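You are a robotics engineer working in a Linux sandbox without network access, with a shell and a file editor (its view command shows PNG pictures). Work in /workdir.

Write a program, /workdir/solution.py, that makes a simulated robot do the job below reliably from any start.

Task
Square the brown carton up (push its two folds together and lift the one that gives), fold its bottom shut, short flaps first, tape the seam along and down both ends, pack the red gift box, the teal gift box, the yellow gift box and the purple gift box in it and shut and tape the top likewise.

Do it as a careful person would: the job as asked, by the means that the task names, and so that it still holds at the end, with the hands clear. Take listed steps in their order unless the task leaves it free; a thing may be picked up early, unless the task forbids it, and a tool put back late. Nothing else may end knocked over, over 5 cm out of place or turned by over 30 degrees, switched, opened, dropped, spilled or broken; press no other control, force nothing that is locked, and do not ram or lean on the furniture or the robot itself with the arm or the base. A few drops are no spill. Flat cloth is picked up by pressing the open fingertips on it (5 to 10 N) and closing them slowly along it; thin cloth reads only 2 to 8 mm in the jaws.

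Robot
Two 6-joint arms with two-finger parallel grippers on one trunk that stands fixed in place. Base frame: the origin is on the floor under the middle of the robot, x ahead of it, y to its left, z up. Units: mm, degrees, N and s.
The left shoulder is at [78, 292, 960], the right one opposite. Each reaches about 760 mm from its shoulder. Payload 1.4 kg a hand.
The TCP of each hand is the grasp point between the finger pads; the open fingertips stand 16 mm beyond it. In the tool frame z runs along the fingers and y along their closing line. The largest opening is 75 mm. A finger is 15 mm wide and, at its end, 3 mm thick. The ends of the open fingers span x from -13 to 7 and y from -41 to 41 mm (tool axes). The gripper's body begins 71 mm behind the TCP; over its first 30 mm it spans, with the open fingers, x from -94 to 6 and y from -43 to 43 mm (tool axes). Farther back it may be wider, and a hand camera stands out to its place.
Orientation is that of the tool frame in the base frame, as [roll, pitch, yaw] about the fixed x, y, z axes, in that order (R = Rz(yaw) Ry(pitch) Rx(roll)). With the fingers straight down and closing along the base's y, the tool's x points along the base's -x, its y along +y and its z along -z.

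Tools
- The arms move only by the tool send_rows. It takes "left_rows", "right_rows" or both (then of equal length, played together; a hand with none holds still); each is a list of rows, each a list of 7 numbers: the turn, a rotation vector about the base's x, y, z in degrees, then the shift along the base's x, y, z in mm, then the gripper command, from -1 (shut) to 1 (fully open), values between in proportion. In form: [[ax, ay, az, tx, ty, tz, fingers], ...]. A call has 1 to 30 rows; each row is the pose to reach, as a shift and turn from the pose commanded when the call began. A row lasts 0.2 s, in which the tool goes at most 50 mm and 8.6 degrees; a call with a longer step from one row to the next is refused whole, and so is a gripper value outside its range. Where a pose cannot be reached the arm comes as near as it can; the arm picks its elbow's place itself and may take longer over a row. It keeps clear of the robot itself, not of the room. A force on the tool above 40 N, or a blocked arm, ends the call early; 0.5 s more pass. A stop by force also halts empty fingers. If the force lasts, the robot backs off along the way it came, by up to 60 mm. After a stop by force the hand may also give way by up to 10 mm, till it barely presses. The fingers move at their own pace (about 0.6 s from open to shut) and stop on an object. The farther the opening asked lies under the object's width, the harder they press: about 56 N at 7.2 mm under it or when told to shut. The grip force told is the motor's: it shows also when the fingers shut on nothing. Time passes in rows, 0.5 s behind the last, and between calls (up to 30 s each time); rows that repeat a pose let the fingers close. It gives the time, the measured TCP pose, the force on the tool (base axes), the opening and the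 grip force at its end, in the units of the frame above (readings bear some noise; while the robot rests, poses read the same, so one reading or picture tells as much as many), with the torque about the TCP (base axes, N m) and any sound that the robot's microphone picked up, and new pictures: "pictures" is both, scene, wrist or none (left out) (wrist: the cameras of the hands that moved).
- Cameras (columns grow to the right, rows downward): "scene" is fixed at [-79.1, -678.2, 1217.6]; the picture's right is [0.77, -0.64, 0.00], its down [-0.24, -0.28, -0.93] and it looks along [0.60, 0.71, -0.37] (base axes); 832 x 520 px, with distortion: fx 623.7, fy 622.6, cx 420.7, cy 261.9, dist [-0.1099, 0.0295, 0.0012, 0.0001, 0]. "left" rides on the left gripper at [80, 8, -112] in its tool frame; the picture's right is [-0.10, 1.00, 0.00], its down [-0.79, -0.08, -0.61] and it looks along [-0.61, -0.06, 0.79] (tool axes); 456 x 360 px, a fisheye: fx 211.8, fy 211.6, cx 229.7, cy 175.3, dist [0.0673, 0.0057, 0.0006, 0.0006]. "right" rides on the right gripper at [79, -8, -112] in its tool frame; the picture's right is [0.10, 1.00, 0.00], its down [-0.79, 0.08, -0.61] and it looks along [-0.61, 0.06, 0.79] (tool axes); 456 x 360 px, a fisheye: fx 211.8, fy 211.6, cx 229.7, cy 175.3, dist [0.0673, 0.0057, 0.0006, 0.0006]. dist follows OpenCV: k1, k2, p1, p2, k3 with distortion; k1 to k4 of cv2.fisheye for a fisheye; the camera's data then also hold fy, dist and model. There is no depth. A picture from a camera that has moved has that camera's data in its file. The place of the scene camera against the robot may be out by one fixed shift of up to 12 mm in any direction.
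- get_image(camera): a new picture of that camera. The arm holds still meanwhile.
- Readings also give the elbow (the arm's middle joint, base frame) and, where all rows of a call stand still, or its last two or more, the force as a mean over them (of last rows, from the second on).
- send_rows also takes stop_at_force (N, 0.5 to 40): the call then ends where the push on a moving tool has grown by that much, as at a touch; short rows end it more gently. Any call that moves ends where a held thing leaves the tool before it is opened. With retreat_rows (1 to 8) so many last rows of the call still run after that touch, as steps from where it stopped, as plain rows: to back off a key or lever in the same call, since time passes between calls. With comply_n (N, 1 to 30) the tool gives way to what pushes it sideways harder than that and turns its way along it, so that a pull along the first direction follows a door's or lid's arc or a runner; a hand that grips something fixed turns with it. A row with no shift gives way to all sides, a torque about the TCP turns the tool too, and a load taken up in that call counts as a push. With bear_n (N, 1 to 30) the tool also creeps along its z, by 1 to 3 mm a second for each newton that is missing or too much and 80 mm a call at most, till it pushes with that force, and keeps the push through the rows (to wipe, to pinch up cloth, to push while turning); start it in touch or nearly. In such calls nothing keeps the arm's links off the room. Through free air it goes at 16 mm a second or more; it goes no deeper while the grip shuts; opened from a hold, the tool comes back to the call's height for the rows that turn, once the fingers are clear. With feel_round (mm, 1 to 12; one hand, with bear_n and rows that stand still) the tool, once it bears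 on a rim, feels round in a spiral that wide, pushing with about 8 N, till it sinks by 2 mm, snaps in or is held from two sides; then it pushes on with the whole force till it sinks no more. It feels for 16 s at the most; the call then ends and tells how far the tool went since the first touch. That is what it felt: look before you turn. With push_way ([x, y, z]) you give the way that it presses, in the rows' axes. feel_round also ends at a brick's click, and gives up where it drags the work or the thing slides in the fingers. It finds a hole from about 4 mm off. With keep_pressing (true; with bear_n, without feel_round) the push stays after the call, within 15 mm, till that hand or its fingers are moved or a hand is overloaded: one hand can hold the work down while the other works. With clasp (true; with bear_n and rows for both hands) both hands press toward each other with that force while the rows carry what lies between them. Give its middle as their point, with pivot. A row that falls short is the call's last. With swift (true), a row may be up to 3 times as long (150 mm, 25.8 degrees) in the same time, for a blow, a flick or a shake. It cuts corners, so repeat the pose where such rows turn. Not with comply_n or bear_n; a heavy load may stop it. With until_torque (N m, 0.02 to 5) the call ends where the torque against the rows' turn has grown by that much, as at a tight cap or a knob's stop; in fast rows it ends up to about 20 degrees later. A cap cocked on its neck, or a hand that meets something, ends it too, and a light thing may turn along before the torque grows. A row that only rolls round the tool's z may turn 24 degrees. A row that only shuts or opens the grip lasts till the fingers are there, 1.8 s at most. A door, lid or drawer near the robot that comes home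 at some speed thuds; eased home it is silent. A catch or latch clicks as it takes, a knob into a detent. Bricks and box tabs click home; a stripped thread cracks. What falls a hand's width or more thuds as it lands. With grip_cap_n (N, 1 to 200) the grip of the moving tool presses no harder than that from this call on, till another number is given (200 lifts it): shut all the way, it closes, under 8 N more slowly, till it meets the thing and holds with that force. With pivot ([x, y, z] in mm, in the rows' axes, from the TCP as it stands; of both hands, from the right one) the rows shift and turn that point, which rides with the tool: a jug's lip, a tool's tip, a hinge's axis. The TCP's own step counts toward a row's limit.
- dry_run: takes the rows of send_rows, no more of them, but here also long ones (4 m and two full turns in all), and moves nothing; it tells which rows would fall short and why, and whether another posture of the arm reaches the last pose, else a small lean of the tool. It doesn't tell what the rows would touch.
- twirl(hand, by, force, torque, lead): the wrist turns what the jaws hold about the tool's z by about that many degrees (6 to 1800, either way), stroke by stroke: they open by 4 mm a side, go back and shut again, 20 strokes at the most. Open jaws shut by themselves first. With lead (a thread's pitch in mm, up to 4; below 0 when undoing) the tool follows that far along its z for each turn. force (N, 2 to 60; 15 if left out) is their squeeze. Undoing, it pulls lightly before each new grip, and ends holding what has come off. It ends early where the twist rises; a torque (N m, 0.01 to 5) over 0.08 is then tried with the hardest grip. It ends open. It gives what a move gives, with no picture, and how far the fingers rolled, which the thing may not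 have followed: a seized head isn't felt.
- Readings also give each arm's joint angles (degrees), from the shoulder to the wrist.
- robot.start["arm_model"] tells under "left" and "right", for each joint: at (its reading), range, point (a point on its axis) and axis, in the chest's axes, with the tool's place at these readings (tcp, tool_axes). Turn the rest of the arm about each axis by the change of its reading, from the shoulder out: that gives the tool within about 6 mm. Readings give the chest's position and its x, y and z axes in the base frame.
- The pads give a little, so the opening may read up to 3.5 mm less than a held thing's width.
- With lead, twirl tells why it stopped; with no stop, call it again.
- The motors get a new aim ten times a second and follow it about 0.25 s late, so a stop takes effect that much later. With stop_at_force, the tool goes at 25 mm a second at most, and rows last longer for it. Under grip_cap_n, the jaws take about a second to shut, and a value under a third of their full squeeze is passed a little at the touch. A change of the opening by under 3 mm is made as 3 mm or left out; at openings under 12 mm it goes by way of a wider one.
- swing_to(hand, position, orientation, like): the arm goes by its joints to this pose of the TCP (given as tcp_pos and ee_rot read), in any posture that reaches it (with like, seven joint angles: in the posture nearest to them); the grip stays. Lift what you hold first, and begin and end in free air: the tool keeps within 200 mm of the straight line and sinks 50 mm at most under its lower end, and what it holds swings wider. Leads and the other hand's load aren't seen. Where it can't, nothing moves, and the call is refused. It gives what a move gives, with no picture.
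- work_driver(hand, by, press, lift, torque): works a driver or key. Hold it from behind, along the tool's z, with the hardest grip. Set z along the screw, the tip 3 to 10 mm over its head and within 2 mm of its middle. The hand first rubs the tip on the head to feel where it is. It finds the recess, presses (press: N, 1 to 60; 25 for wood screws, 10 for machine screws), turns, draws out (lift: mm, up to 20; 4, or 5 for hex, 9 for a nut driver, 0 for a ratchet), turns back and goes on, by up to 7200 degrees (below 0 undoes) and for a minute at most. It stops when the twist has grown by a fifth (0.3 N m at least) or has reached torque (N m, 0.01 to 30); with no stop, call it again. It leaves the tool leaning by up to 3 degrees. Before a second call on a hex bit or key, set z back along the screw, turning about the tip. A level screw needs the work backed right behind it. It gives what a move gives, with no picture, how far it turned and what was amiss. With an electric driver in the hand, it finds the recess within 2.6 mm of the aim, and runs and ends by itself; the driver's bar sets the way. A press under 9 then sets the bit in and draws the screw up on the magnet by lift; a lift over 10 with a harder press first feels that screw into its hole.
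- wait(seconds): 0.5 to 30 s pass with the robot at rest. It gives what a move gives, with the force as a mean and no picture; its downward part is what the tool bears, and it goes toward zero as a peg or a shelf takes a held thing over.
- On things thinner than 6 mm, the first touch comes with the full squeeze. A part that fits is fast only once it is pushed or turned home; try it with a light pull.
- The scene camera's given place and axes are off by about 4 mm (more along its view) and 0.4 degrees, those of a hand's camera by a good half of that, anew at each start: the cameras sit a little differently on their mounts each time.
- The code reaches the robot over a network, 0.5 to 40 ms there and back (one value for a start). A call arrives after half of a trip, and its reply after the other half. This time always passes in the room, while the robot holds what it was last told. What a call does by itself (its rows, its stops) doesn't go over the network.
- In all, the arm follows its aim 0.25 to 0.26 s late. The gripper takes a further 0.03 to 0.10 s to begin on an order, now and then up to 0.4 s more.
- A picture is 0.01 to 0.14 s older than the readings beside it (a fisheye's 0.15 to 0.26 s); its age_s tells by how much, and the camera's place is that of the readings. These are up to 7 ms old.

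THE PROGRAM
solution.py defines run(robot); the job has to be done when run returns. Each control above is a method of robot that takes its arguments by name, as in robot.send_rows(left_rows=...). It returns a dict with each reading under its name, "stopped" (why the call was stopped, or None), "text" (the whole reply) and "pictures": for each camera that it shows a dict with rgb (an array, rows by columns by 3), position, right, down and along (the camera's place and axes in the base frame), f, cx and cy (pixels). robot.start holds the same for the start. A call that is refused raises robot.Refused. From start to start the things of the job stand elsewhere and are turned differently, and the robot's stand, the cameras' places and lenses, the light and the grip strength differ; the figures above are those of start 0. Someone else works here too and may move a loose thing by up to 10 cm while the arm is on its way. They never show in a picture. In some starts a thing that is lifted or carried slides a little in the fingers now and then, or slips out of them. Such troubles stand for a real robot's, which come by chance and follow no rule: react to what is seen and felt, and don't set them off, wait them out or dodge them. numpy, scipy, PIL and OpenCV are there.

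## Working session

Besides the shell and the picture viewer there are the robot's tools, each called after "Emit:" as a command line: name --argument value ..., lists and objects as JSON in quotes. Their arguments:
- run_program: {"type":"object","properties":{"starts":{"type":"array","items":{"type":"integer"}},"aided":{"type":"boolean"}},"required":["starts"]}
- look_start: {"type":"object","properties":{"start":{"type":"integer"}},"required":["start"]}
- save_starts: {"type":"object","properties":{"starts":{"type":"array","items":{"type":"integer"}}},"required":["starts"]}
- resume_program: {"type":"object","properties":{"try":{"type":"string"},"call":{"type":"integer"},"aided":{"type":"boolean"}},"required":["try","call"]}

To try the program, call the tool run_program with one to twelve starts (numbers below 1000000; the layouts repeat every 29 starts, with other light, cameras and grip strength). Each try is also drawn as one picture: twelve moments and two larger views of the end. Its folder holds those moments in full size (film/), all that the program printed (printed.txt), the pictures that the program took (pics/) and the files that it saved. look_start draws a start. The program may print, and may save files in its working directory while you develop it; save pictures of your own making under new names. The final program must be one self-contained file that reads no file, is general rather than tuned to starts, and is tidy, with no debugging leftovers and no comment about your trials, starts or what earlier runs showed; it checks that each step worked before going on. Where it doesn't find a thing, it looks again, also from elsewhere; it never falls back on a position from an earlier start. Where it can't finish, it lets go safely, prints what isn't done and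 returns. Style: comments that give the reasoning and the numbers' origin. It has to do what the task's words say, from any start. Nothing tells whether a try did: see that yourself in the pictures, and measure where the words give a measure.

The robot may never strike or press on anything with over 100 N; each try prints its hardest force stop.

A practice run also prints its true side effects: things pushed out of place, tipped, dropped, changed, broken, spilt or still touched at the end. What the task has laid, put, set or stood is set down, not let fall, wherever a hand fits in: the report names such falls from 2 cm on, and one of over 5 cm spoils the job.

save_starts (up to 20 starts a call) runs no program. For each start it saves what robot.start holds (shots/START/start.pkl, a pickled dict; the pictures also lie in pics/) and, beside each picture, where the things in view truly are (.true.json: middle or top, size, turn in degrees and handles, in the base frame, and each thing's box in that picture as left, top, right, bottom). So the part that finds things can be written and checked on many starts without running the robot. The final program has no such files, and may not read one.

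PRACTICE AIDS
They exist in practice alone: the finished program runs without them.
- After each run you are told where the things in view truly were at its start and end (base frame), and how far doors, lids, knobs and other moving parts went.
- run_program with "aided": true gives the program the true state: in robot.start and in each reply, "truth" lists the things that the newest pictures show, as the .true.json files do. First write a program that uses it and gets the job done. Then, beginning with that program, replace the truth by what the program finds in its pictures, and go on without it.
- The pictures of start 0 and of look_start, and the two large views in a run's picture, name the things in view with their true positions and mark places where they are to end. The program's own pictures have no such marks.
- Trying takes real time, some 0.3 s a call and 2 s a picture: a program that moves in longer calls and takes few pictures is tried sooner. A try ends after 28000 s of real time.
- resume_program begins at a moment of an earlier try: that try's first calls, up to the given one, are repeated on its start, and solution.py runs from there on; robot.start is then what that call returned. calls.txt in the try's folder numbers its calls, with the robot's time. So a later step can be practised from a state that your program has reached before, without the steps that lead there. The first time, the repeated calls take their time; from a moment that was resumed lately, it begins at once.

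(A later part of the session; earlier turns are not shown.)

```bash
cd /workdir; cat src/f_steps.py
```

```text
# ---------------------------------------------------------------- the job

TRIES = 8  # of one step: opening the carton, or packing a far gift, takes two or three even if all goes well

# The right hand while it lifts the fold, in the flat carton's frame: the pad of its outer finger is the ramp.
RAMP_AT = -60  # along the fold: at the wall's near end, away from the gun's roll
RAMP_POINT, RAMP_CLEAR = np.array([0, -37.5, 16]), (250, RAMP_AT - 10, 145)
RAMP_START, RAMP_END = frame((-0.65, 0.2, -1), -Y), frame((-0.68, 0.21, -0.7), np.array([-0.14, -0.98, -0.15]))


def lifting(corner):
    """The ramp's place under the right wall, and the hand's orientation."""
    R = turn(rotvec(RAMP_END @ RAMP_START.T) * np.clip((corner - 15) / 45, 0, 1)) @ RAMP_START
    return np.array([110 + 142 * cosd(corner), RAMP_AT, 142 * sind(corner) - 4 * cosd(corner)]), R


STUCK_SHUT = 4.5  # at a smaller corner angle, no finger fits between the layers
SLIDING = 0.35  # friction of the carton on the table
PIN_AT, AJAR = 18, 34  # the left hand's place along the ledge, and the corner angle of the first lift
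FLAT_MIDDLE = np.array([75, 0, 0])
FLAT_RIM = [(u, v, 0) for u in np.linspace(-113, 263, 15) for v in np.linspace(-127, 127, 11) if abs(u - 75) > 180 or abs(v) > 120]

# Ways to pinch a flap, in its frame (along the hinge, normal, toward the edge).
PINCHES = np.array([frame((sind(a), 0, -cosd(a)), s * X) for a in range(-60, 61, 5) for s in (1, -1)])
PINCH_AT = 57  # from the hinge: the pads lie wholly on the flap

# What the jaws read on a flap (3.5 mm thick), the handle (22 by 36) and a gift (54), and the force of the grip: 200 is all there is.
ON_FLAP, ON_HANDLE, ON_GIFT = ((1.5, 15), 25), ((17, 38), 200), ((47, 58), 30)

CREASE = 260  # N mm that bend a short flap's crease
PUSH_AT = 57  # from a short flap's hinge
# Ways to pinch a long flap's left end, and where (along the hinge, and from it).
END_PINCHES, END_AT = np.array([frame((cosd(a), 0, -sind(a)), -Z) for a in range(-15, 41, 5)]), (-102, 63)
FOLDED = 82, 78, 74, 70  # at the first, the lower finger meets the end wall's rim
LOCKING = 36  # from here on, a long flap keeps the short ones down
SPRUNG = 0.6  # the share of its bend that a crease keeps


def gun_grip(side, lean, roll=0):
    """The hand on the gun's handle, in the gun's frame, as near to the roll of tape as it fits. Side 1 has its camera toward the nose.

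    Rolled about the handle, it grips less deep, or the lower finger would meet the table."""
    along, rolled = -188 + 0.7 * min(lean, 0) if side > 0 else -226, about(0, roll)
    return [along, 33, 0] + rolled[:, 2] * (0.3 * abs(roll) - 6), rolled @ frame((sind(lean), 0, -cosd(lean)), side * X)


WORKING_GRIP = gun_grip(1, 12)
# Ways to move the lying gun: (cost, side, lean, roll, the share of the way that is gone). Leaning back, rolling the gun and
# stopping short are for the end of the arm's reach. Grips in which the fingers' broad backs would meet the gun are left out.
GUN_MOVES = sorted((3 * abs(roll) - 2 * min(lean, 0) + 300 * (1 - share), side, lean, roll, share)
                   for side, lean, roll, share in product((-1, 1), range(-24, 33, 8), range(-36, 37, 9), (1, 0.65, 0.35))
                   if (lean < 32 if side > 0 else lean >= 0 and abs(roll) < 10))
# The roller's middle when it touches the carton, which is 227 mm long; the shut long flaps' top is 5.8 mm over the short flaps' hinges.
ON_WALL, ON_TOP = 113.5 + ROLLER, 5.8 + ROLLER
# Where the left hand presses while the roller runs down the left wall. The roller's 6 to 8 N try to
# turn the carton about that point, and the table's friction bears 10 N so near to the seam; the roll passes by 2 cm.
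PRESS_AT = -78, 47


def on_gun(gun, grip, up=0, opening=None):
    """The hand in this grip on the lying gun, or drawn up from it along the pads."""
    origin, axes = gun_frame(gun)
    R = axes @ grip[1]
    return Way(origin + axes @ grip[0] + up * unit(Z - R[:, 1] * R[2, 1]), R, opening, point=ZERO)


# The gifts go into the left end, so that the right flap can be bent in past square beside them.
# (u, n, and the way in which the gift is tilted: the fingers thicken upward and must miss the flaps)
SLOTS = [(-76, 40, (0, -14)), (-4, 40, (0, -14)), (-75, -38, (14, 0)), (-1, -38, (0, 0))]
GIFT_GRIP = GIFT[2] - 10  # the TCP over the gift's foot
GIFT_BALLS = np.array([(0, 0, z, 38) for z in (30, 46)], float)
OVER_GIFTS = 95  # a gift lifted so far clears the others, even if the arm sags
LEANS, ASLANT = range(-24, 49, 6), (-54, -48, -42, 42, 48, 54)  # about the closing line, toward the camera


def slot_path(box, slot):
    """Poses of a gift from over the rim down to the floor.

    It enters nearer to the middle, and tilted toward the robot: so high, the hand can't point down."""
    u, n, tilt = slot
    tilt, entry = box.axes @ [*tilt, 0], -18 * box.N
    edge, up = tilt / max(norm(tilt), 1) * GIFT[0] / 2, Z * GIFT[2] / 2
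    centre = box.point(u, n, -2 * HALF_HEIGHT[SHORT] + BOARD / 2) + edge + turn(np.cross(Z, tilt)) @ (up - edge)
    inward = box.axes @ [12 * (u < -50), -12 * np.sign(n), 0]
    turns = [turn(np.cross(Z, between(tilt, entry, f))) for f in (1, 0.55, 0.2, 0, 0)]
    return [(centre + height * Z + share * inward - T @ up, T @ box.axes)
            for T, height, share in zip(turns, (205, 140, 95, 55, 0), (1, 1, 0.3, 0, 0))]  # the flaps' edges are 170 mm over the floor


def on_gift(pose, grip, opening=None):
    foot, axes = pose
    return Way(foot + axes[:, 2] * GIFT_GRIP, axes @ grip, opening, point=ZERO)


def gift_grips(arm, poses, blocks, opening=75, leans=LEANS):
    """Ranking of the grips, in the gift's frame, that can follow its poses."""
    stops = [Stop(foot + axes[:, 2] * GIFT_GRIP, axes, blocks) for foot, axes in poses]
    return merged({lean: arm.rank(stops, lambda G: np.full(len(G), abs(lean) / 12), among=yawed(np.arange(4) * 90) @ DOWN @ about(1, -lean),
                              point=ZERO, opening=opening) for lean in leans})


def flap_frame(box, sign, u, fold, out=PINCH_AT):
    hinge, outward, _ = box.flap(LONG, sign, fold)
    return hinge + box.U * u + outward * out, np.array([box.U, np.cross(outward, box.U), outward]).T


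class Job:
    def __init__(self, robot):
        self.arms = Arms(robot)
        self.eyes = Eyes(robot, self.arms)
        self.box = None  # the carton as last seen, or as a step should have left it
        self.maybe = []  # what else may have become of it in that step
        self.berth = None  # where it is to stand
        self.moves = 0  # how often it has been moved back there
        self.strips = 0  # seams taped
        self.laid = False  # whether another strip has been heard, but not yet seen
        self.tied = False  # whether the tape joins the gun to the carton
        self.filled = {}  # {gift: slot}
        self.carried = {}  # {hand: (name, the place it came from, grip)}
        self.home = None  # where the gun lay before it was touched

    # -------- what comes next

    def to_do(self):
        """The steps that the pictures and the touch don't yet show as done, in their order: [(what, how)]."""
        box, taped = self.box, self.strips > 0
        braced = taped or min(box.flaps[:2]) > 75  # it can't be sheared any more
        near, far = (fold > 35 for fold in box.flaps[2:])  # then the two fingertips that hold them for the tape reach round both edges
        astray = box.upright and self.strips < 2 and self.moves < 3 and apart(box.centre, box.yaw, self.berth.centre, self.berth.yaw) > 30
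        gun = self.eyes.places.get("gun")
        steps = [("open the flat carton", self.open_up, taped or box.upright or box.corner > 45),
                 ("stand it on its end", self.stand_up, taped or box.upright),
                 ("square it up", self.pull_square, braced or box.corner > 84 and not astray),
                 ("move it back to its place", self.move_back, not astray),
                 ("fold the bottom's short flaps", self.fold_bottom_short, braced),
                 ("fold the bottom's far flap", partial(self.fold_long, 1), taped or far),
                 ("fold the bottom's near flap", partial(self.fold_long, -1), taped or near),
                 ("tape the bottom", self.tape, taped),
                 ("tip the carton over", self.tip_over, box.sealed),
                 ("stand it on its bottom", self.stand_up, box.sealed and box.upright),
                 *[(f"pack the {name} gift box", partial(self.pack, name), name in self.filled) for name in GIFTS],
                 ("fold the top's short flaps", self.fold_top, box.sealed and (far or min(box.flaps[:2]) > 75)),
                 ("fold the top's far flap", partial(self.fold_long, 1), box.sealed and far),
                 ("fold the top's near flap", partial(self.fold_long, -1), box.sealed and near),
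                 ("tape the top", self.tape, self.strips > 1),
                 ("put the tape gun back", self.return_gun, not self.home or gun and apart(*gun[:2], *self.home[:2]) < 25)]
        return [(what, how) for what, how, done in steps if not done]

    def attempt(self, step):
        """Does a step and looks at the result. After trouble with either, the hands let go and it looks again."""
        self.maybe = []
        for action in step, *[self.let_go] * 4:
            try:
                action()
                return self.look()
            except Trouble as trouble:
                print("Trouble:", trouble)
                note('TROUBLE', trouble); self.eyes.peek('scene', 'right', 'left')  # DEV
        raise Trouble("the trouble lasts")

    def let_go(self):
        """Stop pushing, back off, and put back what the hands still carry."""
        arms = self.arms
        for h in [h for h in self.carried if arms.lost(h)]:
            name, place, _ = self.carried.pop(h)
            below = arms.pose(h)[0] + arms.pose(h)[1] @ arms.held[h].centre
            arms.held[h] = NOTHING
            if name in GIFTS and all(np.abs(self.box.local(below)[:2]) < np.flip(INSIDE) / 2 - 15):  # it has fallen in
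                self.filled[name] = SLOTS[len(self.filled)]
            else:
                self.eyes.places[name] = self.eyes.ground(place._replace(foot=below))
                self.eyes.missing.add(name)
        arms.relax()
        arms.go({h: Way(*arms.pose(h), point=ZERO) for h in SIDE})
        gripping = [h for h in SIDE if h not in self.carried and arms.opening[h] == 0 and arms.width(h) > 1.5]
        if gripping:
            arms.go({h: arms.way[h]._replace(opening=min(arms.width(h) + 28, 75)) for h in gripping}, dwell=3)
        for h in SIDE:
            arms.back_off(h, self.around() + self.box.blocks(), 20 if self.box.upright else 55)
        if self.tied and self.carried:
            self.tied = False  # it is tried only once
            self.travel(left=ASIDE["left"])
            over = [self.gun(u, ON_TOP + 30, tilt) for u, tilt in ((self.box.local(arms.pose("right")[0])[0], 10), (-60, 40))]
            arms.go({"right": over + [self.gun(-ON_WALL - 10, a, self.far_lean()) for a in (ON_TOP + 10, -50)]})
            self.cut()
        self.tied = False
        arms.rise([box.hull(FLAP + 8) for box in (self.box, *self.maybe)])  # the flaps may stand anyhow
        for h, (name, place, grip) in list(self.carried.items()):
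            self.put_gun() if name == "gun" else self.set_down(h, place, grip)

    def give_up(self):
        """Leaves the gun where it lay and the hands clear, as far as that can be done."""
        for step in self.let_go, self.let_go, self.return_gun, partial(self.travel, **PARK):
            try:
                step()
            except Trouble as trouble:
                print("Trouble:", trouble)

    # -------- getting about

    def around(self):
        return ROOM + self.eyes.blocks()

    def travel(self, pace=42, **goals):
        self.arms.travel(goals, self.around() + (self.box.blocks() if self.box.upright else [self.box.hull()]), pace)

    def approach(self, pace=42, **goals):
        """Travel to the carton, and make sure from there that it is where the hands expect it."""
        self.travel(pace, **goals)
        self.eyes.sight(list(goals), self.box)

    def look(self):
        """With both hands out of the way, see where the carton has got to."""
        self.travel(**PARK)
        self.box = self.eyes.look([self.box, *self.maybe])
        if self.laid and min(self.box.flaps) > 75 and not self.eyes.seam_is_bare(self.box):
            self.strips += 1
        self.laid = False

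    def spot(self, length, width, yaw, wish, room=12, overhang=15):
        """The free place nearest to `wish` for a footprint of this size."""
        x, y = np.meshgrid(np.arange(330, 640, 5.0), np.arange(-330, 20, 5.0))
        centres = np.c_[x.ravel(), y.ravel(), np.full(x.size, TABLE + 4)]
        k = np.linspace(-0.5, 0.5, 9)
        rim = np.array([(a * length, b * width, 0) for a in k for b in k if max(abs(a), abs(b)) == 0.5]) @ yawed(yaw).T
        points = centres[:, None] + rim
        free = floor_room(points, self.eyes.blocks())
        cost = norm(centres[:, :2] - wish) + 5 * shortfall(free, room) + 2 * shortfall(points[..., 0].min(1), self.eyes.edge - overhang)
        note('spot', centres[cost.argmin()], free[cost.argmin()])  # DEV
        return centres[cost.argmin(), :2]

    def work_spot(self, sealed):
        """(x, y, yaw) at which both arms reach round the standing carton, with room for the gun at its left end.

        Sealed, it stands lower: farther out, the gun and the left wrist then clear the robot's plate."""
        x, yaw = (490, -54) if sealed else (450, -50)
        U = yawed(yaw)[:2, 0]
        return *(self.spot(227 + 24, 157, yaw, np.array([x, -145]) - 12 * U, overhang=55) + 12 * U), yaw

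    # -------- squaring

    def lie_cost(self, x, y, yaw):
        """How badly a place suits for squaring, for arrays of places of the flat carton: 0 is good."""
        axes, origin = yawed(yaw), np.stack([x, y, np.full_like(x, TABLE + BOARD)], -1)
        spots = lambda points: origin[:, None] + np.array(points, float) @ np.swapaxes(axes, 1, 2)
        arm = self.arms["right"]
        reach = lambda p, R: arm.inverse(spots([p])[:, 0] - axes @ R @ RAMP_POINT, axes @ R)
        cost = shortfall(reach(*lifting(50))[1], 14) + shortfall(reach(RAMP_CLEAR, RAMP_START)[1], 6)
        cost += shortfall(clearance(arm.body(reach((268, RAMP_AT, 0), RAMP_START)[0], 75)[:, TIPS:], self.around()[1:]), 14)
        cost += shortfall(spots([(0, -125, 0)])[:, 0, 0], 348)  # nearer, the left hand is cramped by the robot's plate
        cost += 3 * shortfall(floor_room(spots(FLAT_RIM + [(280, RAMP_AT + v, 0) for v in (-15, 15)]), self.eyes.blocks()), 8)
        cost += shortfall(clearance(dots(spots([(-110, v, 70) for v in range(-120, 121, 20)])), self.eyes.blocks()), 45) / 8
        return cost + shortfall(spots([(u, -127, 0) for u in (0, 260)])[..., 0].min(1), self.eyes.edge + 5) / 4

    def shift_flat(self):
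< truncated lines 256-816 >
...- 28, ON_TOP, 0, -U - 7 * Z), gun(70, ON_TOP, 0, -U - 9 * Z)]}, pace=7, learn=0.6, free={"right": Z})
        arms.go({"right": gun(45, ON_TOP, 0, -U - 9 * Z)}, pace=7, learn=0.6, free={"right": Z})
        self.eyes.peek()  # DEV

        # The tape holds the flaps now. The left hand makes way, and presses beside the seam.
        lean = self.far_lean()
        along = [gun(u, ON_TOP, tilt, -U - 7 * Z) for u, tilt in ((5, 12), (-35, 26), (-65, 40), (-90, lean))]
        down = [*self.round_edge(), gun(-ON_WALL, -50, lean, 6 * U), gun(-ON_WALL - 8, -50, 24, 3 * U), gun(-ON_WALL - 25, -45, 40)]
        stops = [Stop(self.box.point(*PRESS_AT, a), blocks=self.around(), near=[self.box.hull()], force=-push * Z)
                 for a, push in ((6, 13), (45, 0))]  # MAX_LAG leaves 13 N of the 15 that are asked for
        best = arms["left"].rank(stops, lambda G: (angle(G[..., 2], -Z) - 40) ** 2 / 300, ORIENTATIONS[ORIENTATIONS[:, 2, 0] < 0],
                                 other=arms.along("right", along + down), want=15, keep=1500)
        note('press', best.cost[0], best.room[0], (self.box.axes.T @ best.R[0]).T[[0, 2]].round(2).tolist())  # DEV
        press = lambda a, force=ZERO: Way(self.box.point(*PRESS_AT, a), best.R[0], 0, force)
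        arms.relax("left")
        arms.go({"left": [pressing._replace(at=arms.at("left"), force=ZERO), hold(60, 50)]})
        self.travel(left=press(50))
        arms.go({"left": press(20)}, learn=0.8)
        arms.go({"left": [press(6, -2 * Z), press(6, -15 * Z)]}, pace=9)
        self.eyes.peek()  # DEV
        for way in along:
            arms.go({"right": way}, pace=8, learn=0.6, free={"right": Z}, slack=22)
        return arms.listen()

    def tape_off(self):
        """Roll down the left wall; returns the sounds of that."""
        arms, U, gun, pressing, lean = self.arms, self.box.U, self.gun, self.arms.way["left"], self.far_lean()
        arms.nudge["right"] = arms.nudge["right"] + Z * (arms.way["right"].at - arms.at("right"))[2]  # the roller is known to be on the top
        lighter = pressing._replace(force=-10 * Z)  # then the left elbow is aimed higher
        arms.go({"left": [lighter, lighter, pressing], "right": self.round_edge()}, pace=7)
        self.eyes.peek()  # DEV
        touching = gun(-ON_WALL, -12, lean, 2.5 * U - Z)  # higher, it would roll back over the edge
        arms.go({"right": touching}, pace=6, learn=0.6, free={"right": U})
        self.follow(-1)
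        arms.listen()
        arms.go({"left": pressing._replace(force=pressing.force - 2.5 * U), "right": gun(-ON_WALL, -14, lean, 6 * U - Z)},
                pace=6, learn=0.5, free={"left": Z, "right": U}, slack=26)
        self.eyes.peek()  # DEV
        for a in (-32, -50):
            arms.go({"right": gun(-ON_WALL, a, lean, 6 * U - Z)}, pace=6, learn=0.5, free={"right": U})
            self.eyes.peek()  # DEV
        return arms.listen()

    def cut(self):
        """At the foot of the left wall, the gun is raised till its blade cuts the tape."""
        arms, gun, left = self.arms, self.gun, self.arms.way["left"]._replace(force=ZERO)
        for out, a, tilt, push in ((3, -50, 36, 4), (8, -50, 24, 3), (8, -62, 24, 3), (14, -66, 12, 2)):
            arms.go({"right": gun(-ON_WALL - out, a, tilt, push * self.box.U)}, pace=9)
            if "snap" in arms.listen():
                break
        else:
            raise Trouble("the tape isn't cut")
        self.tied = False
        arms.relax()
        arms.go({"left": [left, left._replace(at=left.at + 14 * Z)], "right": [gun(-ON_WALL - 25, -45, 40), gun(-ON_WALL - 40, -30, 45)]})
        self.box = self.box.but(flaps=(90,) * 4)
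        self.travel(pace=26, left=ASIDE["left"], right=gun(ON_WALL, 80, 0))

    def tape(self):
        """Tape that is laid rips off the roll: the seam counts as taped if each stretch was heard, and then doesn't look bare."""
        gun, station = self.eyes.places["gun"], self.gun_station()
        if self.gun_margins([(gun, WORKING_GRIP)])[0] < 3 and apart(*gun[:2], *station[:2]) > 15:
            return self.slide_gun(station)
        self.take_gun(station)
        sounds = self.tape_on(), self.tape_off()
        note('sounds', [s.count('rip') for s in sounds])  # DEV
        self.laid = all("rip" in heard for heard in sounds)
        self.cut()
        self.put_gun()

    # -------- turning over

    def clasp(self, state, stages):
        """The shut fingertips clasp the carton by its end walls and take it through the stages.

        state(t) gives the point between the fingertips, the hands' turn, and the carton."""
        arms, first, last = self.arms, stages[0], stages[-1]

        def ranking(h):
            s, stops = SIDE[h], []
            for t, out in ((first, 30), *((t, 3) for t in stages), (last, 30)):
                axle, T, carton = state(t)
                stops.append(Stop(axle + s * carton.U * (113.5 + out), T, self.around() + carton.blocks()))
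            return arms[h].rank(stops, lambda G: (angle(G[..., 2], -s * self.box.U) - 45) ** 2 / 100, want=12)

        chosen, _ = choose_both(arms, **{h: ranking(h) for h in SIDE})

        def ways(t, out=3, push=4.5, up=0):
            axle, T, carton = state(t)
            return {h: Way(axle + s * carton.U * (113.5 + out) + up * Z, T @ chosen[h], 0, -s * carton.U * push) for h, s in SIDE.items()}

        self.approach(**ways(first, 40, 0, 15))
        arms.settle(ways(first, 20, 0))
        arms.go(ways(first, push=1), pace=5, learn=0.5, free={h: self.box.U for h in SIDE})
        arms.go(ways(first), pace=4, dwell=2)
        self.eyes.peek()  # DEV
        for a, b in zip(stages, stages[1:]):
            arms.go(together([ways(t) for t in np.linspace(a, b, 6)[1:]]), pace=9)
            self.eyes.peek()  # DEV
        arms.relax()
        arms.go(together([ways(last, push=0), ways(last, 30, 0)]), pace=8)

    def move_back(self):
        """Slide the standing carton to its place. Clasped near the robot's side, it is in reach even if it has turned away."""
        box = self.box

        def state(f):
            spin = yawed(f * (self.berth.yaw - box.yaw))
            carton = box.but(centre=between(box.centre, self.berth.centre, f), U=spin @ box.U)
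            return carton.point(0, -50, -30), spin, carton

        self.moves += 1
        self.clasp(state, (0, 0.5, 1))
        self.box = state(1)[2]

    def tip_over(self):
        """Lay the carton on its far wall, so that its open end faces the robot.

        It is clasped nearer to the robot than its weight: then the weight turns it the same way as
        the hands do. Past `turned` it pivots on its far edge."""
        box, yaw, turned = self.box, -76.0, 55
        ahead = yawed(yaw)[:, 1]
        goal = Carton.lying(*(self.spot(227 + 30, 180, yaw, (455, -150)) + 37 * ahead[:2]), yaw, sealed=True)
        half, tall = 78.5, HALF_HEIGHT[LONG] + FLAP

        def state(t):
            f = ease(t / turned)
            spin = yawed(f * (yaw - box.yaw))
            U = spin @ box.U
            edge = between(box.centre + half * box.N - tall * Z, goal.centre + tall * goal.A - half * Z, f)
            axes = turn(-U * t) @ spin @ box.axes
            centre = edge + axes @ [0, -half, tall] + Z * np.interp(t, (0, 15, turned - 8, turned + 12, 90), (0, 8, 12, 0, -3))
            return centre + axes @ [0, -40, 13], turn(-U * min(t, turned)) @ spin, box.but(centre=centre, U=U, A=axes[:, 2])

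        self.maybe = [box, goal, Carton.standing(*goal.centre[:2], yaw, sealed=True)]
        self.clasp(state, (0, 28, turned, 90))
        self.box = goal

    # -------- packing

    def beside(self, name):
        """Everything but this gift."""
        return ROOM + self.eyes.blocks(name) + self.box.blocks()

    def pick(self, h, name, grip):
        arms, eyes = self.arms, self.eyes
        self.travel(**{h: on_gift(gift_pose(eyes.places[name], 70), grip, 75), OTHER[h]: ASIDE[OTHER[h]]})
        arms.settle({h: on_gift(gift_pose(eyes.close_look(h, name, self.box), 42), grip)})
        gift = eyes.close_look(h, name, self.box)
        arms.settle({h: on_gift(gift_pose(gift), grip)}, pace=12)
        arms.grip({h: on_gift(gift_pose(gift), grip)}, *ON_GIFT)
        arms.held[h] = Held(arms.width(h), np.c_[(GIFT_BALLS[:, :3] - GIFT_GRIP * Z) @ grip, GIFT_BALLS[:, 3]])
        self.carried[h] = name, eyes.places.pop(name), grip
        arms.go({h: [on_gift(gift_pose(gift, up), grip) for up in (12, OVER_GIFTS)]})

    def release(self, h, way, opening):
        """Aimed a little low, the gift is sure to stand when the jaws open."""
        arms = self.arms
        arms.go({h: way._replace(at=way.at - 3 * Z)}, pace=5)
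        arms.held[h] = NOTHING
        del self.carried[h]
        arms.go({h: arms.way[h]._replace(opening=opening)}, dwell=3)

    def set_down(self, h, goal, grip):
        arms, name = self.arms, self.carried[h][0]
        self.travel(pace=30, **{h: on_gift(gift_pose(goal, OVER_GIFTS), grip)})
        arms.go({h: on_gift(gift_pose(goal, 18), grip)}, learn=0.85)
        self.release(h, on_gift(gift_pose(goal), grip), 75)
        self.eyes.places[name] = goal
        arms.go({h: on_gift(gift_pose(goal, 60), grip)})

    def hand_over(self, name, hands, leans):
        """The best way for one of these hands to stand a gift where the right hand can take it at one of the leans.

        Returns (cost, hand, the gift's place, its new place, grip)."""
        arms, eyes, gift, blocks = self.arms, self.eyes, self.eyes.places[name], self.beside(name)
        x, y = (v.ravel() for v in np.meshgrid(np.arange(eyes.edge + 36, 620, 14.0), np.arange(-380, 220, 14.0)))
        feet, board = np.c_[x, y, np.full_like(x, TABLE)], eyes.boards["gift"]
        on_board = np.abs((feet - board.centre) @ board.axes)[:, :2].max(1) < board.half[0] - 30
        feet[on_board, 2] = ON_BOARD
        room = clearance(dots(feet + 5 * Z)[:, None], [b for b in eyes.blocks(name) if b is not board] + [self.box.hull()])
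        feet = feet[(room > 52) & (on_board | (clearance(dots(feet + 5 * Z)[:, None], [board]) > 44))]
        turns = lambda lean: yawed(np.arange(0, 360, 15)) @ DOWN @ about(1, -lean)

        def costs(h, lean):
            """For each foot and each turn of the hand."""
            (q, low), (_, high) = (arms[h].inverse(feet[:, None] + (GIFT_GRIP + up) * Z, turns(lean)) for up in (0, OVER_GIFTS))
            cost = shortfall(np.minimum(low, high), 14) / 4
            near = cost < 40
            cost[near] += shortfall(clearance(arms[h].body(q[near], 75)[:, TIPS:], blocks), 14) / 4
            return cost + 1000 * ~near

        # The gift is square, so the second hand may take it a quarter turn or more from the first.
        then = np.tile(np.min([costs("right", lean) for lean in leans], 0).reshape(-1, 4, 6).min(1), 4)
        then += norm(feet - gift.foot)[:, None] / 100
        options = [(np.inf,)]
        # A gift on its side is taken aslant by one of its ends, and comes upright as the hand leans the other way.
        for h, end in product(hands, (0, 180) if gift.tipped else (0,)):
            start = gift._replace(yaw=gift.yaw + end)
            poses = [gift_pose(start, up) for up in (0, OVER_GIFTS)]
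            grips = gift_grips(arms[h], poses, blocks, leans=ASLANT if gift.tipped else LEANS[::2])
            for lean, k in zip(*np.unique(grips.variant, return_index=True)):
                if grips.cost[k] < 60:
                    total = grips.cost[k] + costs(h, lean) + then
                    i, j = np.unravel_index(total.argmin(), total.shape)
                    options.append((total[i, j], h, start, Place(feet[i], heading(turns(lean)[j] @ grips.R[k][0])), grips.R[k]))
        best = min(options, key=lambda o: o[0])
        note('transfer', *best[:2], *[g.foot for g in best[3:4]], *[angle(g[:, 2], -Z) for g in best[4:]])  # DEV
        return best

    def pack(self, name):
        """Only the right hand reaches into the carton. A gift that it can't take as it must hold it there is first stood elsewhere."""
        arms, gift, slot = self.arms, self.eyes.places[name], SLOTS[len(self.filled)]
        path = slot_path(self.box, slot)
        packed = [Block(self.box.point(u, n, -54), self.box.axes, GIFT) for u, n, _ in self.filled.values()]
        into = gift_grips(arms["right"], path, self.beside(name) + packed, 66)
        pick = gift_grips(arms["right"], [gift_pose(gift, up) for up in (0, OVER_GIFTS)], self.beside(name))
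        total = into.cost[:, None] - into.cost[0] + pick.cost + 1e6 * (gift.tipped + (into.variant[:, None] != pick.variant))
        i, j = np.unravel_index(total.argmin(), total.shape)
        note('pack', name, into.cost[0], into.variant[0], total[i, j], into.variant[i], into.room[i], pick.room[j])  # DEV
        if total[i, j] > 12:
            cost, *move = self.hand_over(name, SIDE, into.variant[:1])
            if min(cost, total[i, j]) > 35:  # then the left hand brings it just into the right hand's reach
                cost, *move = min((cost, *move), self.hand_over(name, ["left"], (24, 36, 48)), key=lambda o: o[0])
            if min(cost, total[i, j]) > 90:
                raise Trouble(f"the {name} gift box can't be brought to the carton")
            if cost + 12 < total[i, j]:
                h, self.eyes.places[name], goal, grip = move
                self.pick(h, name, grip)
                return self.set_down(h, goal, grip)
        grip = into.R[i]
        self.pick("right", name, pick.R[j])
        ways = [on_gift(pose, grip) for pose in path]
        self.approach(pace=30, right=ways[0])
        arms.settle({"right": ways[0]})
        self.eyes.peek("right")  # DEV
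        arms.go({"right": ways[1:3]}, learn=0.85)
        arms.go({"right": ways[3]}, pace=10, learn=0.6)
        self.eyes.peek("right")  # DEV
        arms.go({"right": ways[4]._replace(at=ways[4].at + 6 * Z)}, pace=10, learn=0.6)
        self.release("right", ways[4], 66)
        self.filled[name] = slot
        arms.go({"right": [ways[3], ways[1]]})
        self.eyes.peek("right")  # DEV
        if self.eyes.slot_is_empty("right", name, path[4][0] + GIFT[2] * Z, self.box):
            del self.filled[name]
            self.eyes.places[name] = Place(np.array([*self.box.centre[:2], TABLE]), 0)
            self.eyes.missing.add(name)


def run(robot):
    job, tries = Job(robot), Counter()
    try:
        job.box = job.eyes.survey()
        while steps := job.to_do():
            what, how = steps[0]
            tries[what] += 1
            if tries[what] > TRIES:
                raise Trouble(f"{TRIES} tries to {what} have failed")
            print(what)
            job.attempt(how)
        print("Done.")
    except Exception as trouble:  # whatever it is, the hands must not be left pressing or holding
        print("Giving up:", trouble)
        if job.box:
            job.give_up()
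        print("Not done:", "; ".join(what for what, _ in job.to_do()) if job.box else "the whole job")
```

```bash
cd /workdir; sed -n 255,540p src/f_steps.py
```

```text
    def shift_flat(self):
        """Slide the flat carton to where both hands can work on it; returns False if it lies well enough."""
        arms, flat = self.arms, self.box
        grid = np.meshgrid(np.arange(440, 561, 10.0), np.arange(-210, -29, 5.0), np.arange(-108, -73, 4.0))
        places = np.vstack([flat.pose()[:3], np.stack(grid, -1).reshape(-1, 3)])
        bad = self.lie_cost(*places.T)
        k = np.argmin(bad + norm((places - places[0]) * [1, 1, 2]) / 8)
        note('lie', bad[0], bad[k], places[k])  # DEV
        if bad[0] < bad[k] + (40 if flat.corner < STUCK_SHUT else 400) or flat.corner > 20:  # pressing on it shuts it again
            return False

        def on_it(points, f, bow):
            """Where these points of the carton are on its way, which bows out to miss the boards."""
            first, last = (np.array([x, y, TABLE + BOARD]) + yawed(yaw) @ FLAT_MIDDLE for x, y, yaw in places[[0, k]])
            return between(first, last, f) + 4 * f * (1 - f) * bow + (points - FLAT_MIDDLE) @ yawed(between(*places[[0, k], 2], f)).T

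        bow = min((np.array([x, y, 0]) for x in (-30, 0, 30) for y in range(-60, 61, 15)), key=lambda bow: norm(bow) / 5
                  + shortfall(floor_room(np.array([on_it(FLAT_RIM, f, bow) for f in (0.2, 0.4, 0.6, 0.8)]), self.eyes.blocks()), 6).sum())

        # Two fingertips press on it, far enough apart to turn it: their pads hold better than the table does.
        tip = lambda h, f: on_it(FLAT_MIDDLE + [SIDE[h] * 145, -70, 2 * BOARD], f, bow)
        stops = {h: [Stop(tip(h, f) + z * Z, blocks=self.around()) for f in (0, 0.5, 1) for z in (0, 40)] for h in SIDE}
        chosen, _ = choose_both(arms, **{h: arms[h].rank(stops[h], lambda G: angle(G[..., 2], -Z) ** 2 / 10) for h in SIDE})

        def ways(f, up=0, press=0, drag=0.0):
            return {h: Way(tip(h, f) + up * Z, chosen[h], 0, press * (drag * unit(tip(h, f + 0.01) - tip(h, f)) - Z)) for h in SIDE}

        self.approach(**ways(0, 45))
        self.maybe = [Carton.lying(*places[k], FLAT)]
        arms.settle(ways(0, 14))
        arms.go(together([ways(0, press=2), ways(0, press=6)]), pace=6)
        arms.go(together([ways(f, press=6, drag=SLIDING) for f in np.linspace(0, 1, 7)]),
                pace=8, learn=0.8, free=dict.fromkeys(SIDE, Z), slack=35)
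        arms.go(ways(1, press=6, drag=SLIDING), pace=8)
        arms.relax()
        arms.go(together([{h: w._replace(at=arms.at(h)) for h, w in ways(1).items()}, ways(1, 50)]), pace=12)
        self.box = self.maybe[0]
        return True

    def open_up(self):
        """Push the right fold toward the left one and lift it, while the left hand keeps the lower layer down.

        The lower layer shows only as a ledge of 4 mm. Only a steep finger holds on that, and a steep
        hand is in the rising flaps' way: so the first time the carton is opened only a little, and
        the second time the gap that it has kept lets a slanting finger in."""
        for _ in range(3):
            if not self.shift_flat():
                break
            self.look()
        arms, flat, ajar = self.arms, self.box, self.box.corner > STUCK_SHUT
        U, V = flat.U, -flat.A
        axes, origin = np.array([U, V, Z]).T, flat.wall(LONG, -1)[0] + Z * BOARD / 2
        at = lambda u, v, z: origin + axes @ [u, v, z]
        opened = lambda corner: Carton.lying(*(origin + 4 * V)[:2], flat.yaw, corner)
        swept = lambda c: np.array([(*at(-110 + r * cosd(c), v, r * sind(c)), 4) for r in range(30, 151, 20) for v in range(-120, 121, 30)])
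        most = max([c for c in range(90, 121, 2) if clearance(swept(c), self.eyes.blocks()) > 12] + [90]) + 3
        lean, inmost, above, strict, out = (45, -116, 6, 0.06, (-150, 150)) if ajar else (24, -124, 4, 1, (-142, 50))

        def ramp(u, z, force=ZERO):
            return Way(at(u, RAMP_AT, z), axes @ RAMP_START, 75, force, RAMP_POINT)

        def lift(corner, force=1.5):
            p, R = lifting(corner)
            deeper = ajar * (6 + corner / 15) * (U * cosd(corner) + Z * sind(corner))  # at the fold, the tip would slip between the flaps
            return Way(at(*p) - deeper, axes @ R, 75, force * (Z * cosd(corner) - U * sind(corner)), RAMP_POINT)

        def unlike(G):
            slant = np.degrees(np.arctan2(G[..., 2] @ V, -G[..., 2, 2]))
            return strict * ((slant - lean) ** 2 / 4 + 150 * (G[..., 1] @ U) ** 2) + 8 * (G[..., 2] @ U) ** 2

        for widest in range(most, 92, -8) if ajar else [AJAR]:  # as wide as the two hands leave each other room for
            sweep = Block(at(40, 0, 0), axes, (540, 254, 300 * sind(min(widest, 90)) + 7))
            passing = arms.along("right", [lift(c, 0) for c in np.linspace(widest / 2, widest, 4)])
            stops = [Stop(at(PIN_AT, v, z), blocks=self.around(), near=[sweep]) for v, z in ((inmost, 0), (-148, 0), (-142, 50), out)]
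            R, room = arms["left"].choose(stops, unlike, want=6, other=passing)
            if room > -2:
                break
        note('widest', widest)  # DEV
        if room < -7:
            raise Trouble("the left hand finds no room to hold the lower layer")

        def pin(v, z, force=0):
            return Way(at(PIN_AT, v, z), R, 0, force * (0.2 * V - Z))

        self.approach(left=pin(-142, 50), right=ramp(272, 60))
        self.maybe = [opened(corner) for corner in (FLAT, 7, 20, 45, 65)]
        arms.settle({"left": pin(-142, 30), "right": ramp(272, 40)})
        if not ajar:  # the upper layer's top tells the fingertip's true height
            top = (110 + PIN_AT) * sind(FLAT) + BOARD
            arms.go({"left": pin(-110, top + 12), "right": ramp(272, 8)}, pace=10, learn=0.8)
            arms.go({"left": pin(-110, top, 3)}, pace=5, dwell=2)
            arms.nudge["left"] = arms.nudge["left"] + Z * (at(0, 0, top) - arms.at("left"))[2]
            note('touch', arms.nudge["left"])  # DEV
            arms.go({"left": [pin(-112, top + 10), pin(-148, top + 8)]}, pace=10)
        arms.go({"left": pin(-148, 5), "right": ramp(272, 8)}, pace=10, learn=0.8)

        # Friction holds the hand off by millimetres, by the way it comes: so it takes a run-up until that ends at the right height.
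        for _ in range(4):
            arms.go({"left": [pin(-148, above), pin(-135, above)], "right": [ramp(272, 0, -2 * Z)] * 2},
                    pace=5, learn=0.8, free={"right": Z})
            if abs(arms.at("left")[2] - origin[2] - above) < 1.5:
                break
        arms.go({"left": pin(inmost, above)}, pace=4)  # against the upper flap's edge, which pushes the carton a little
        arms.go({"left": [pin(inmost + 3, 0, force) for force in (1, 4, 9)]}, pace=4)
        height = arms.at("left")[2] - origin[2]
        note('ledge', height)  # DEV
        if not ajar and not -2 < height < 5:  # the table is 3.5 mm lower, the upper layer 8 mm higher
            raise Trouble("the left fingertip has missed the lower layer")

        arms.go({"right": ramp(246, 0, -1.5 * Z - 2 * U) if ajar else ramp(252, 0, -1.5 * Z - 4 * U)}, pace=4)
        arms.go({"right": [lift(c) for c in np.linspace(0, AJAR, 4)]}, pace=8, learn=0.8, slack=30)
        if ajar:
            arms.go({"right": [lift(c) for c in np.linspace(AJAR, widest, 10)]}, pace=12)
            arms.wait(9)  # a crease keeps more of its bend when it is held
            self.eyes.peek()  # DEV
            arms.go({"right": [lift(c, 0) for c in np.linspace(widest, widest / 2, 7)]})
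            self.eyes.peek('scene', 'right')  # DEV
            away = [lift(widest / 2, 0), ramp(0, 0)._replace(at=at(*RAMP_CLEAR))]
        else:
            arms.go({"right": lift(AJAR)}, dwell=25)
            self.eyes.peek()  # DEV
            arms.go({"right": [lift(c, 0) for c in np.linspace(AJAR, 3, 4)]}, pace=12)
            away = [ramp(274, 10), ramp(274, 60)]
        arms.relax()
        arms.go({"left": [pin(inmost, 2), pin(-146, 8), pin(*out)], "right": away[:1] + away})
        self.eyes.peek('scene', 'left')  # DEV
        self.box = opened(0.58 * widest if ajar else 12)

    def stand_up(self):
        """Pinch the upper flap of the lying carton and turn it onto its far end, at the work place.

        The hand cannot lie level so near the robot: it comes down at the pitch `first`, and turns
        less than the carton does. The flap's crease takes up the difference."""
        arms, box = self.arms, self.box
        goal = self.berth = Carton.standing(*self.work_spot(box.sealed), box.corner, box.sealed)
        depth, half = goal.centre[2] - TABLE, box.centre[2] - TABLE
        steepest, free = 76, 66  # from `free` on, the carton stands on its far edge and drops onto its end

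        def held(t, u, first):
            f = min(t / free, 1)
            U, ahead, _ = yawed(between(box.yaw, goal.yaw, ease(f))).T
            edge = between(box.centre - box.A * depth - Z * half, goal.centre - goal.N * half - Z * depth, ease(f))
            lift = 10 * np.sqrt(abs(np.sin(np.pi * f))) - 3 * (t > free)
            centre = edge + turn(-U * t) @ (Z * half - ahead * depth) + Z * lift
            return flap_frame(box.but(centre=centre, U=U, A=turn(-U * t) @ -ahead), 1, u, t - between(first, steepest, f))

        def around_edge(u, first):
            """Where the open jaws have the flap, which is still level, between them."""
            outward = held(0, u, first)[1][:, 2]
            across = 17 * np.tan(np.radians(first)) * unit(Z - outward * outward[2])
            return flap_frame(box, 1, u, 0)[0] + (FLAP - PINCH_AT) * (box.A - outward) + across

        options = []
        for u, first in ((u, first) for u in (-50, -25, 0, 25) for first in (18, 26, 35)):
            frames = [held(t, u, first) for t in (0, 20, 40, 60, 75, 90)]
            stops = [Stop(p, F @ frames[0][1].T, self.around()) for p, F in frames]
            stops += [Stop(around_edge(u, first) + d * frames[0][1][:, 2], blocks=self.around() + box.blocks((1, LONG, 1)))
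                      for d in (0, 50)]
            stops += [stops[5]._replace(at=stops[5].at + z * Z, blocks=goal.blocks((1, LONG, 1))) for z in (0, 50)]
            best = arms["right"].rank(stops, lambda G: (G[..., 2] @ box.U) ** 2 * 6, among=frames[0][1] @ PINCHES, point=ZERO, opening=46)
            balance = u + 75 * cosd(box.corner)  # how far the pinch is from above the carton's middle
            options.append((best.cost[0] + abs(balance) / 15 + first / 8, best.room[0], u, first, frames[0][1].T @ best.R[0]))
        _, room, u, first, grip = min(options, key=lambda o: o[0])
        note('stand', room, u, first, grip.round(2).tolist())  # DEV
        if room < -3:
            raise Trouble("no way to turn the carton up")

        def way(t):
            p, F = held(t, u, first)
            return Way(p, F @ grip, point=ZERO)

        inside = way(0)._replace(at=around_edge(u, first), opening=46)
        before = inside._replace(at=inside.at - 50 * inside.R[:, 2])
        self.approach(right=before._replace(at=before.at + 15 * Z))
        arms.settle({"right": before})
        arms.go({"right": inside}, pace=10, learn=0.5)
        self.eyes.peek()  # DEV
        self.maybe = [box, goal]
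        arms.grip({"right": way(0)}, *ON_FLAP)
        self.eyes.peek()  # DEV
        for start, end in ((0, 30), (30, free), (free, 90)):
            arms.go({"right": [way(t) for t in np.linspace(start, end, 6)[1:]]}, pace=14)
            self.eyes.peek()  # DEV
        done = way(90)._replace(at=between(way(90).at, flap_frame(goal, 1, u, 0)[0], 0.6), opening=44)
        arms.go({"right": done}, dwell=3)
        arms.relax()
        arms.go({"right": done._replace(at=done.at + 55 * Z)})
        self.box = goal

    def pull_square(self):
        """Pinch both long flaps and pull the corners past square, since the creases spring back."""
        arms, box = self.arms, self.box
        goal = self.berth.but(corner=90)
        widest = 135 if box.corner < 85 else 100  # 135 is as far as the creases go; square already, it is only moved

        def state(f, corner):
            return box.but(centre=between(box.centre, goal.centre, f), U=yawed(between(box.yaw, goal.yaw, f))[:, 0], corner=corner)

        def ranking(h, u):
            sign, stops = -SIDE[h], []
            for b, up, opening in ((box, 0, 36), (box, 48, 36), (state(1, widest), 0, 4), (goal, 0, 30), (goal, 45, 30)):
                stops.append(Stop(flap_frame(b, sign, u, 0)[0] + up * Z, b.axes @ box.axes.T,
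                                  self.around() + b.blocks((1, LONG, sign)), [b.panel(LONG, sign, 0)], opening))
            return arms[h].rank(stops, lambda G: (G[..., 2] @ box.U) ** 2 * 4 + (70 - abs(u)) / 15,
                                flap_frame(box, sign, u, 0)[1] @ PINCHES, ZERO, want=10)

        chosen, along = choose_both(arms, **{h: merged({s * u: ranking(h, s * u) for u in (40, 55, 70)}) for h, s in SIDE.items()})

        def ways(b, up=0, opening=None, pull=0):
            at = {h: flap_frame(b, -SIDE[h], along[h], 0)[0] for h in SIDE}
            line = unit(at["right"] - at["left"])
            return {h: Way(at[h] + up * Z, b.axes @ box.axes.T @ chosen[h], opening, SIDE[h] * pull * line, ZERO) for h in SIDE}

        self.approach(**ways(box, 48, 40))
        arms.settle(ways(box, 44))
        arms.go(ways(box), pace=10, learn=0.5)
        self.maybe = [box, goal]
        arms.grip(ways(box), *ON_FLAP)
        self.eyes.peek()  # DEV
        corners = np.linspace(box.corner, widest, 9)
        arms.go(together([ways(state(min(k / 4, 1), c), pull=min(k, 3)) for k, c in enumerate(corners)]), pace=12)
        self.eyes.peek()  # DEV
        arms.go(ways(state(1, widest), pull=6))
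        arms.wait(10)
        self.eyes.peek()  # DEV
        arms.go(together([ways(state(1, c)) for c in np.linspace(widest, 90, 5)]), pace=15, learn=0.7)
        arms.go(ways(goal))
        self.eyes.peek()  # DEV
        arms.go(ways(goal, opening=30), dwell=3)
        arms.relax()
        arms.go(ways(goal, 48))
        self.box = goal

    # -------- folding

    def fold_short(self, folds):
        """Push both short flaps in with the fingertips, to {hand: angle}.

        Pushed from both ends at once, the light carton stays where it is. Without a bottom it would
        fold flat between two points, so the left hand is open and holds its wall's direction."""
        arms, box = self.arms, self.box
        opening = {"left": 0 if box.sealed else 66, "right": 0}
        abreast = np.array([frame(box.U * cosd(pitch) - Z * sind(pitch), -Z) for pitch in range(36, 70, 2)])
        among = {"left": ORIENTATIONS if box.sealed else abreast, "right": ORIENTATIONS}
        variants = {"left": [(0, 0)], "right": [(n, tilt) for n in (-12, 0) for tilt in (0, 14, 28)]}  # (n, the hand's first tilt)

        def place(h, variant, share, out):
            """The left hand steepens as its flap dips; the right one, which starts at the end of its reach, rights itself."""
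            n, tilt = variants[h][int(variant)]
            hinge, outward, normal = box.flap(SHORT, SIDE[h], share * folds[h])
            T = turn(box.N * max(share * folds[h] - 100, 0) / 2 if h == "left" else box.U * tilt * (1 - share))
            return hinge + PUSH_AT * outward + out * normal + n * box.N, T, normal

        def ranking(h, variant):
            s, others = SIDE[h], self.around() + box.blocks((1, SHORT, -1), (1, SHORT, 1))
            stops = [Stop(*place(h, variant, share, out)[:2], others, [box.panel(SHORT, s, share * folds[h])])
                     for share, out in ((0, 36), (0.3, 4), (0.55, 30), (0.7, 4), (1.02, 4))]
            slant = -Z - s * box.U * (1.1 if h == "left" else 0.3)
            return arms[h].rank(stops, lambda G: angle(G[..., 2], slant) ** 2 / 200 + np.abs(variants[h][variant]).sum() / 8,
                                among[h], opening=opening[h], keep=500, want=14)

        chosen, variant = choose_both(arms, **{h: merged({k: ranking(h, k) for k in range(len(variants[h]))}) for h in SIDE})

        def ways(share, out=4, effort=dict.fromkeys(SIDE, 0)):
            places = {h: place(h, variant[h], share, out) for h in SIDE}
            return {h: Way(p, T @ chosen[h], opening[h], -normal * effort[h] * min(share * 8, 1)) for h, (p, T, normal) in places.items()}

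        def reached(h):
            hinge, outward, normal = box.flap(SHORT, SIDE[h], 70)
            return (74 + heading((arms.at(h) - hinge) @ np.array([outward, -normal]).T)) / folds[h]

        # The aim is never far ahead of the flaps: else the tips would slide down to the hinges.
        self.approach(**ways(0, 36))
        self.maybe = [box.but(flaps=(left, right, 0, 0)) for left in (0, 50) for right in (0, 50)]
        arms.go(ways(0, 24), learn=0.8)
        aim, done, effort = 0, 0, dict.fromkeys(SIDE, CREASE / PUSH_AT)
        while done < 0.975:
            last, aim = aim, min(max(done + 0.18, aim), 1)
            arms.go(together([ways(f, effort=effort) for f in np.linspace(last, aim, 3)]), pace=11, learn=0.6,
                    free={h: place(h, variant[h], aim, 0)[2] for h in SIDE}, slack=22)
            effort = {h: effort[h] + np.clip(0.1 * folds[h] * (aim - reached(h)), -1, 1.5) for h in SIDE}
            done = min(map(reached, SIDE))
            note('short', aim, [reached(h) * folds[h] for h in SIDE], list(effort.values()))  # DEV
            self.eyes.peek()  # DEV
            if max(effort.values()) > 13:
                raise Trouble("a short flap is stuck")
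```

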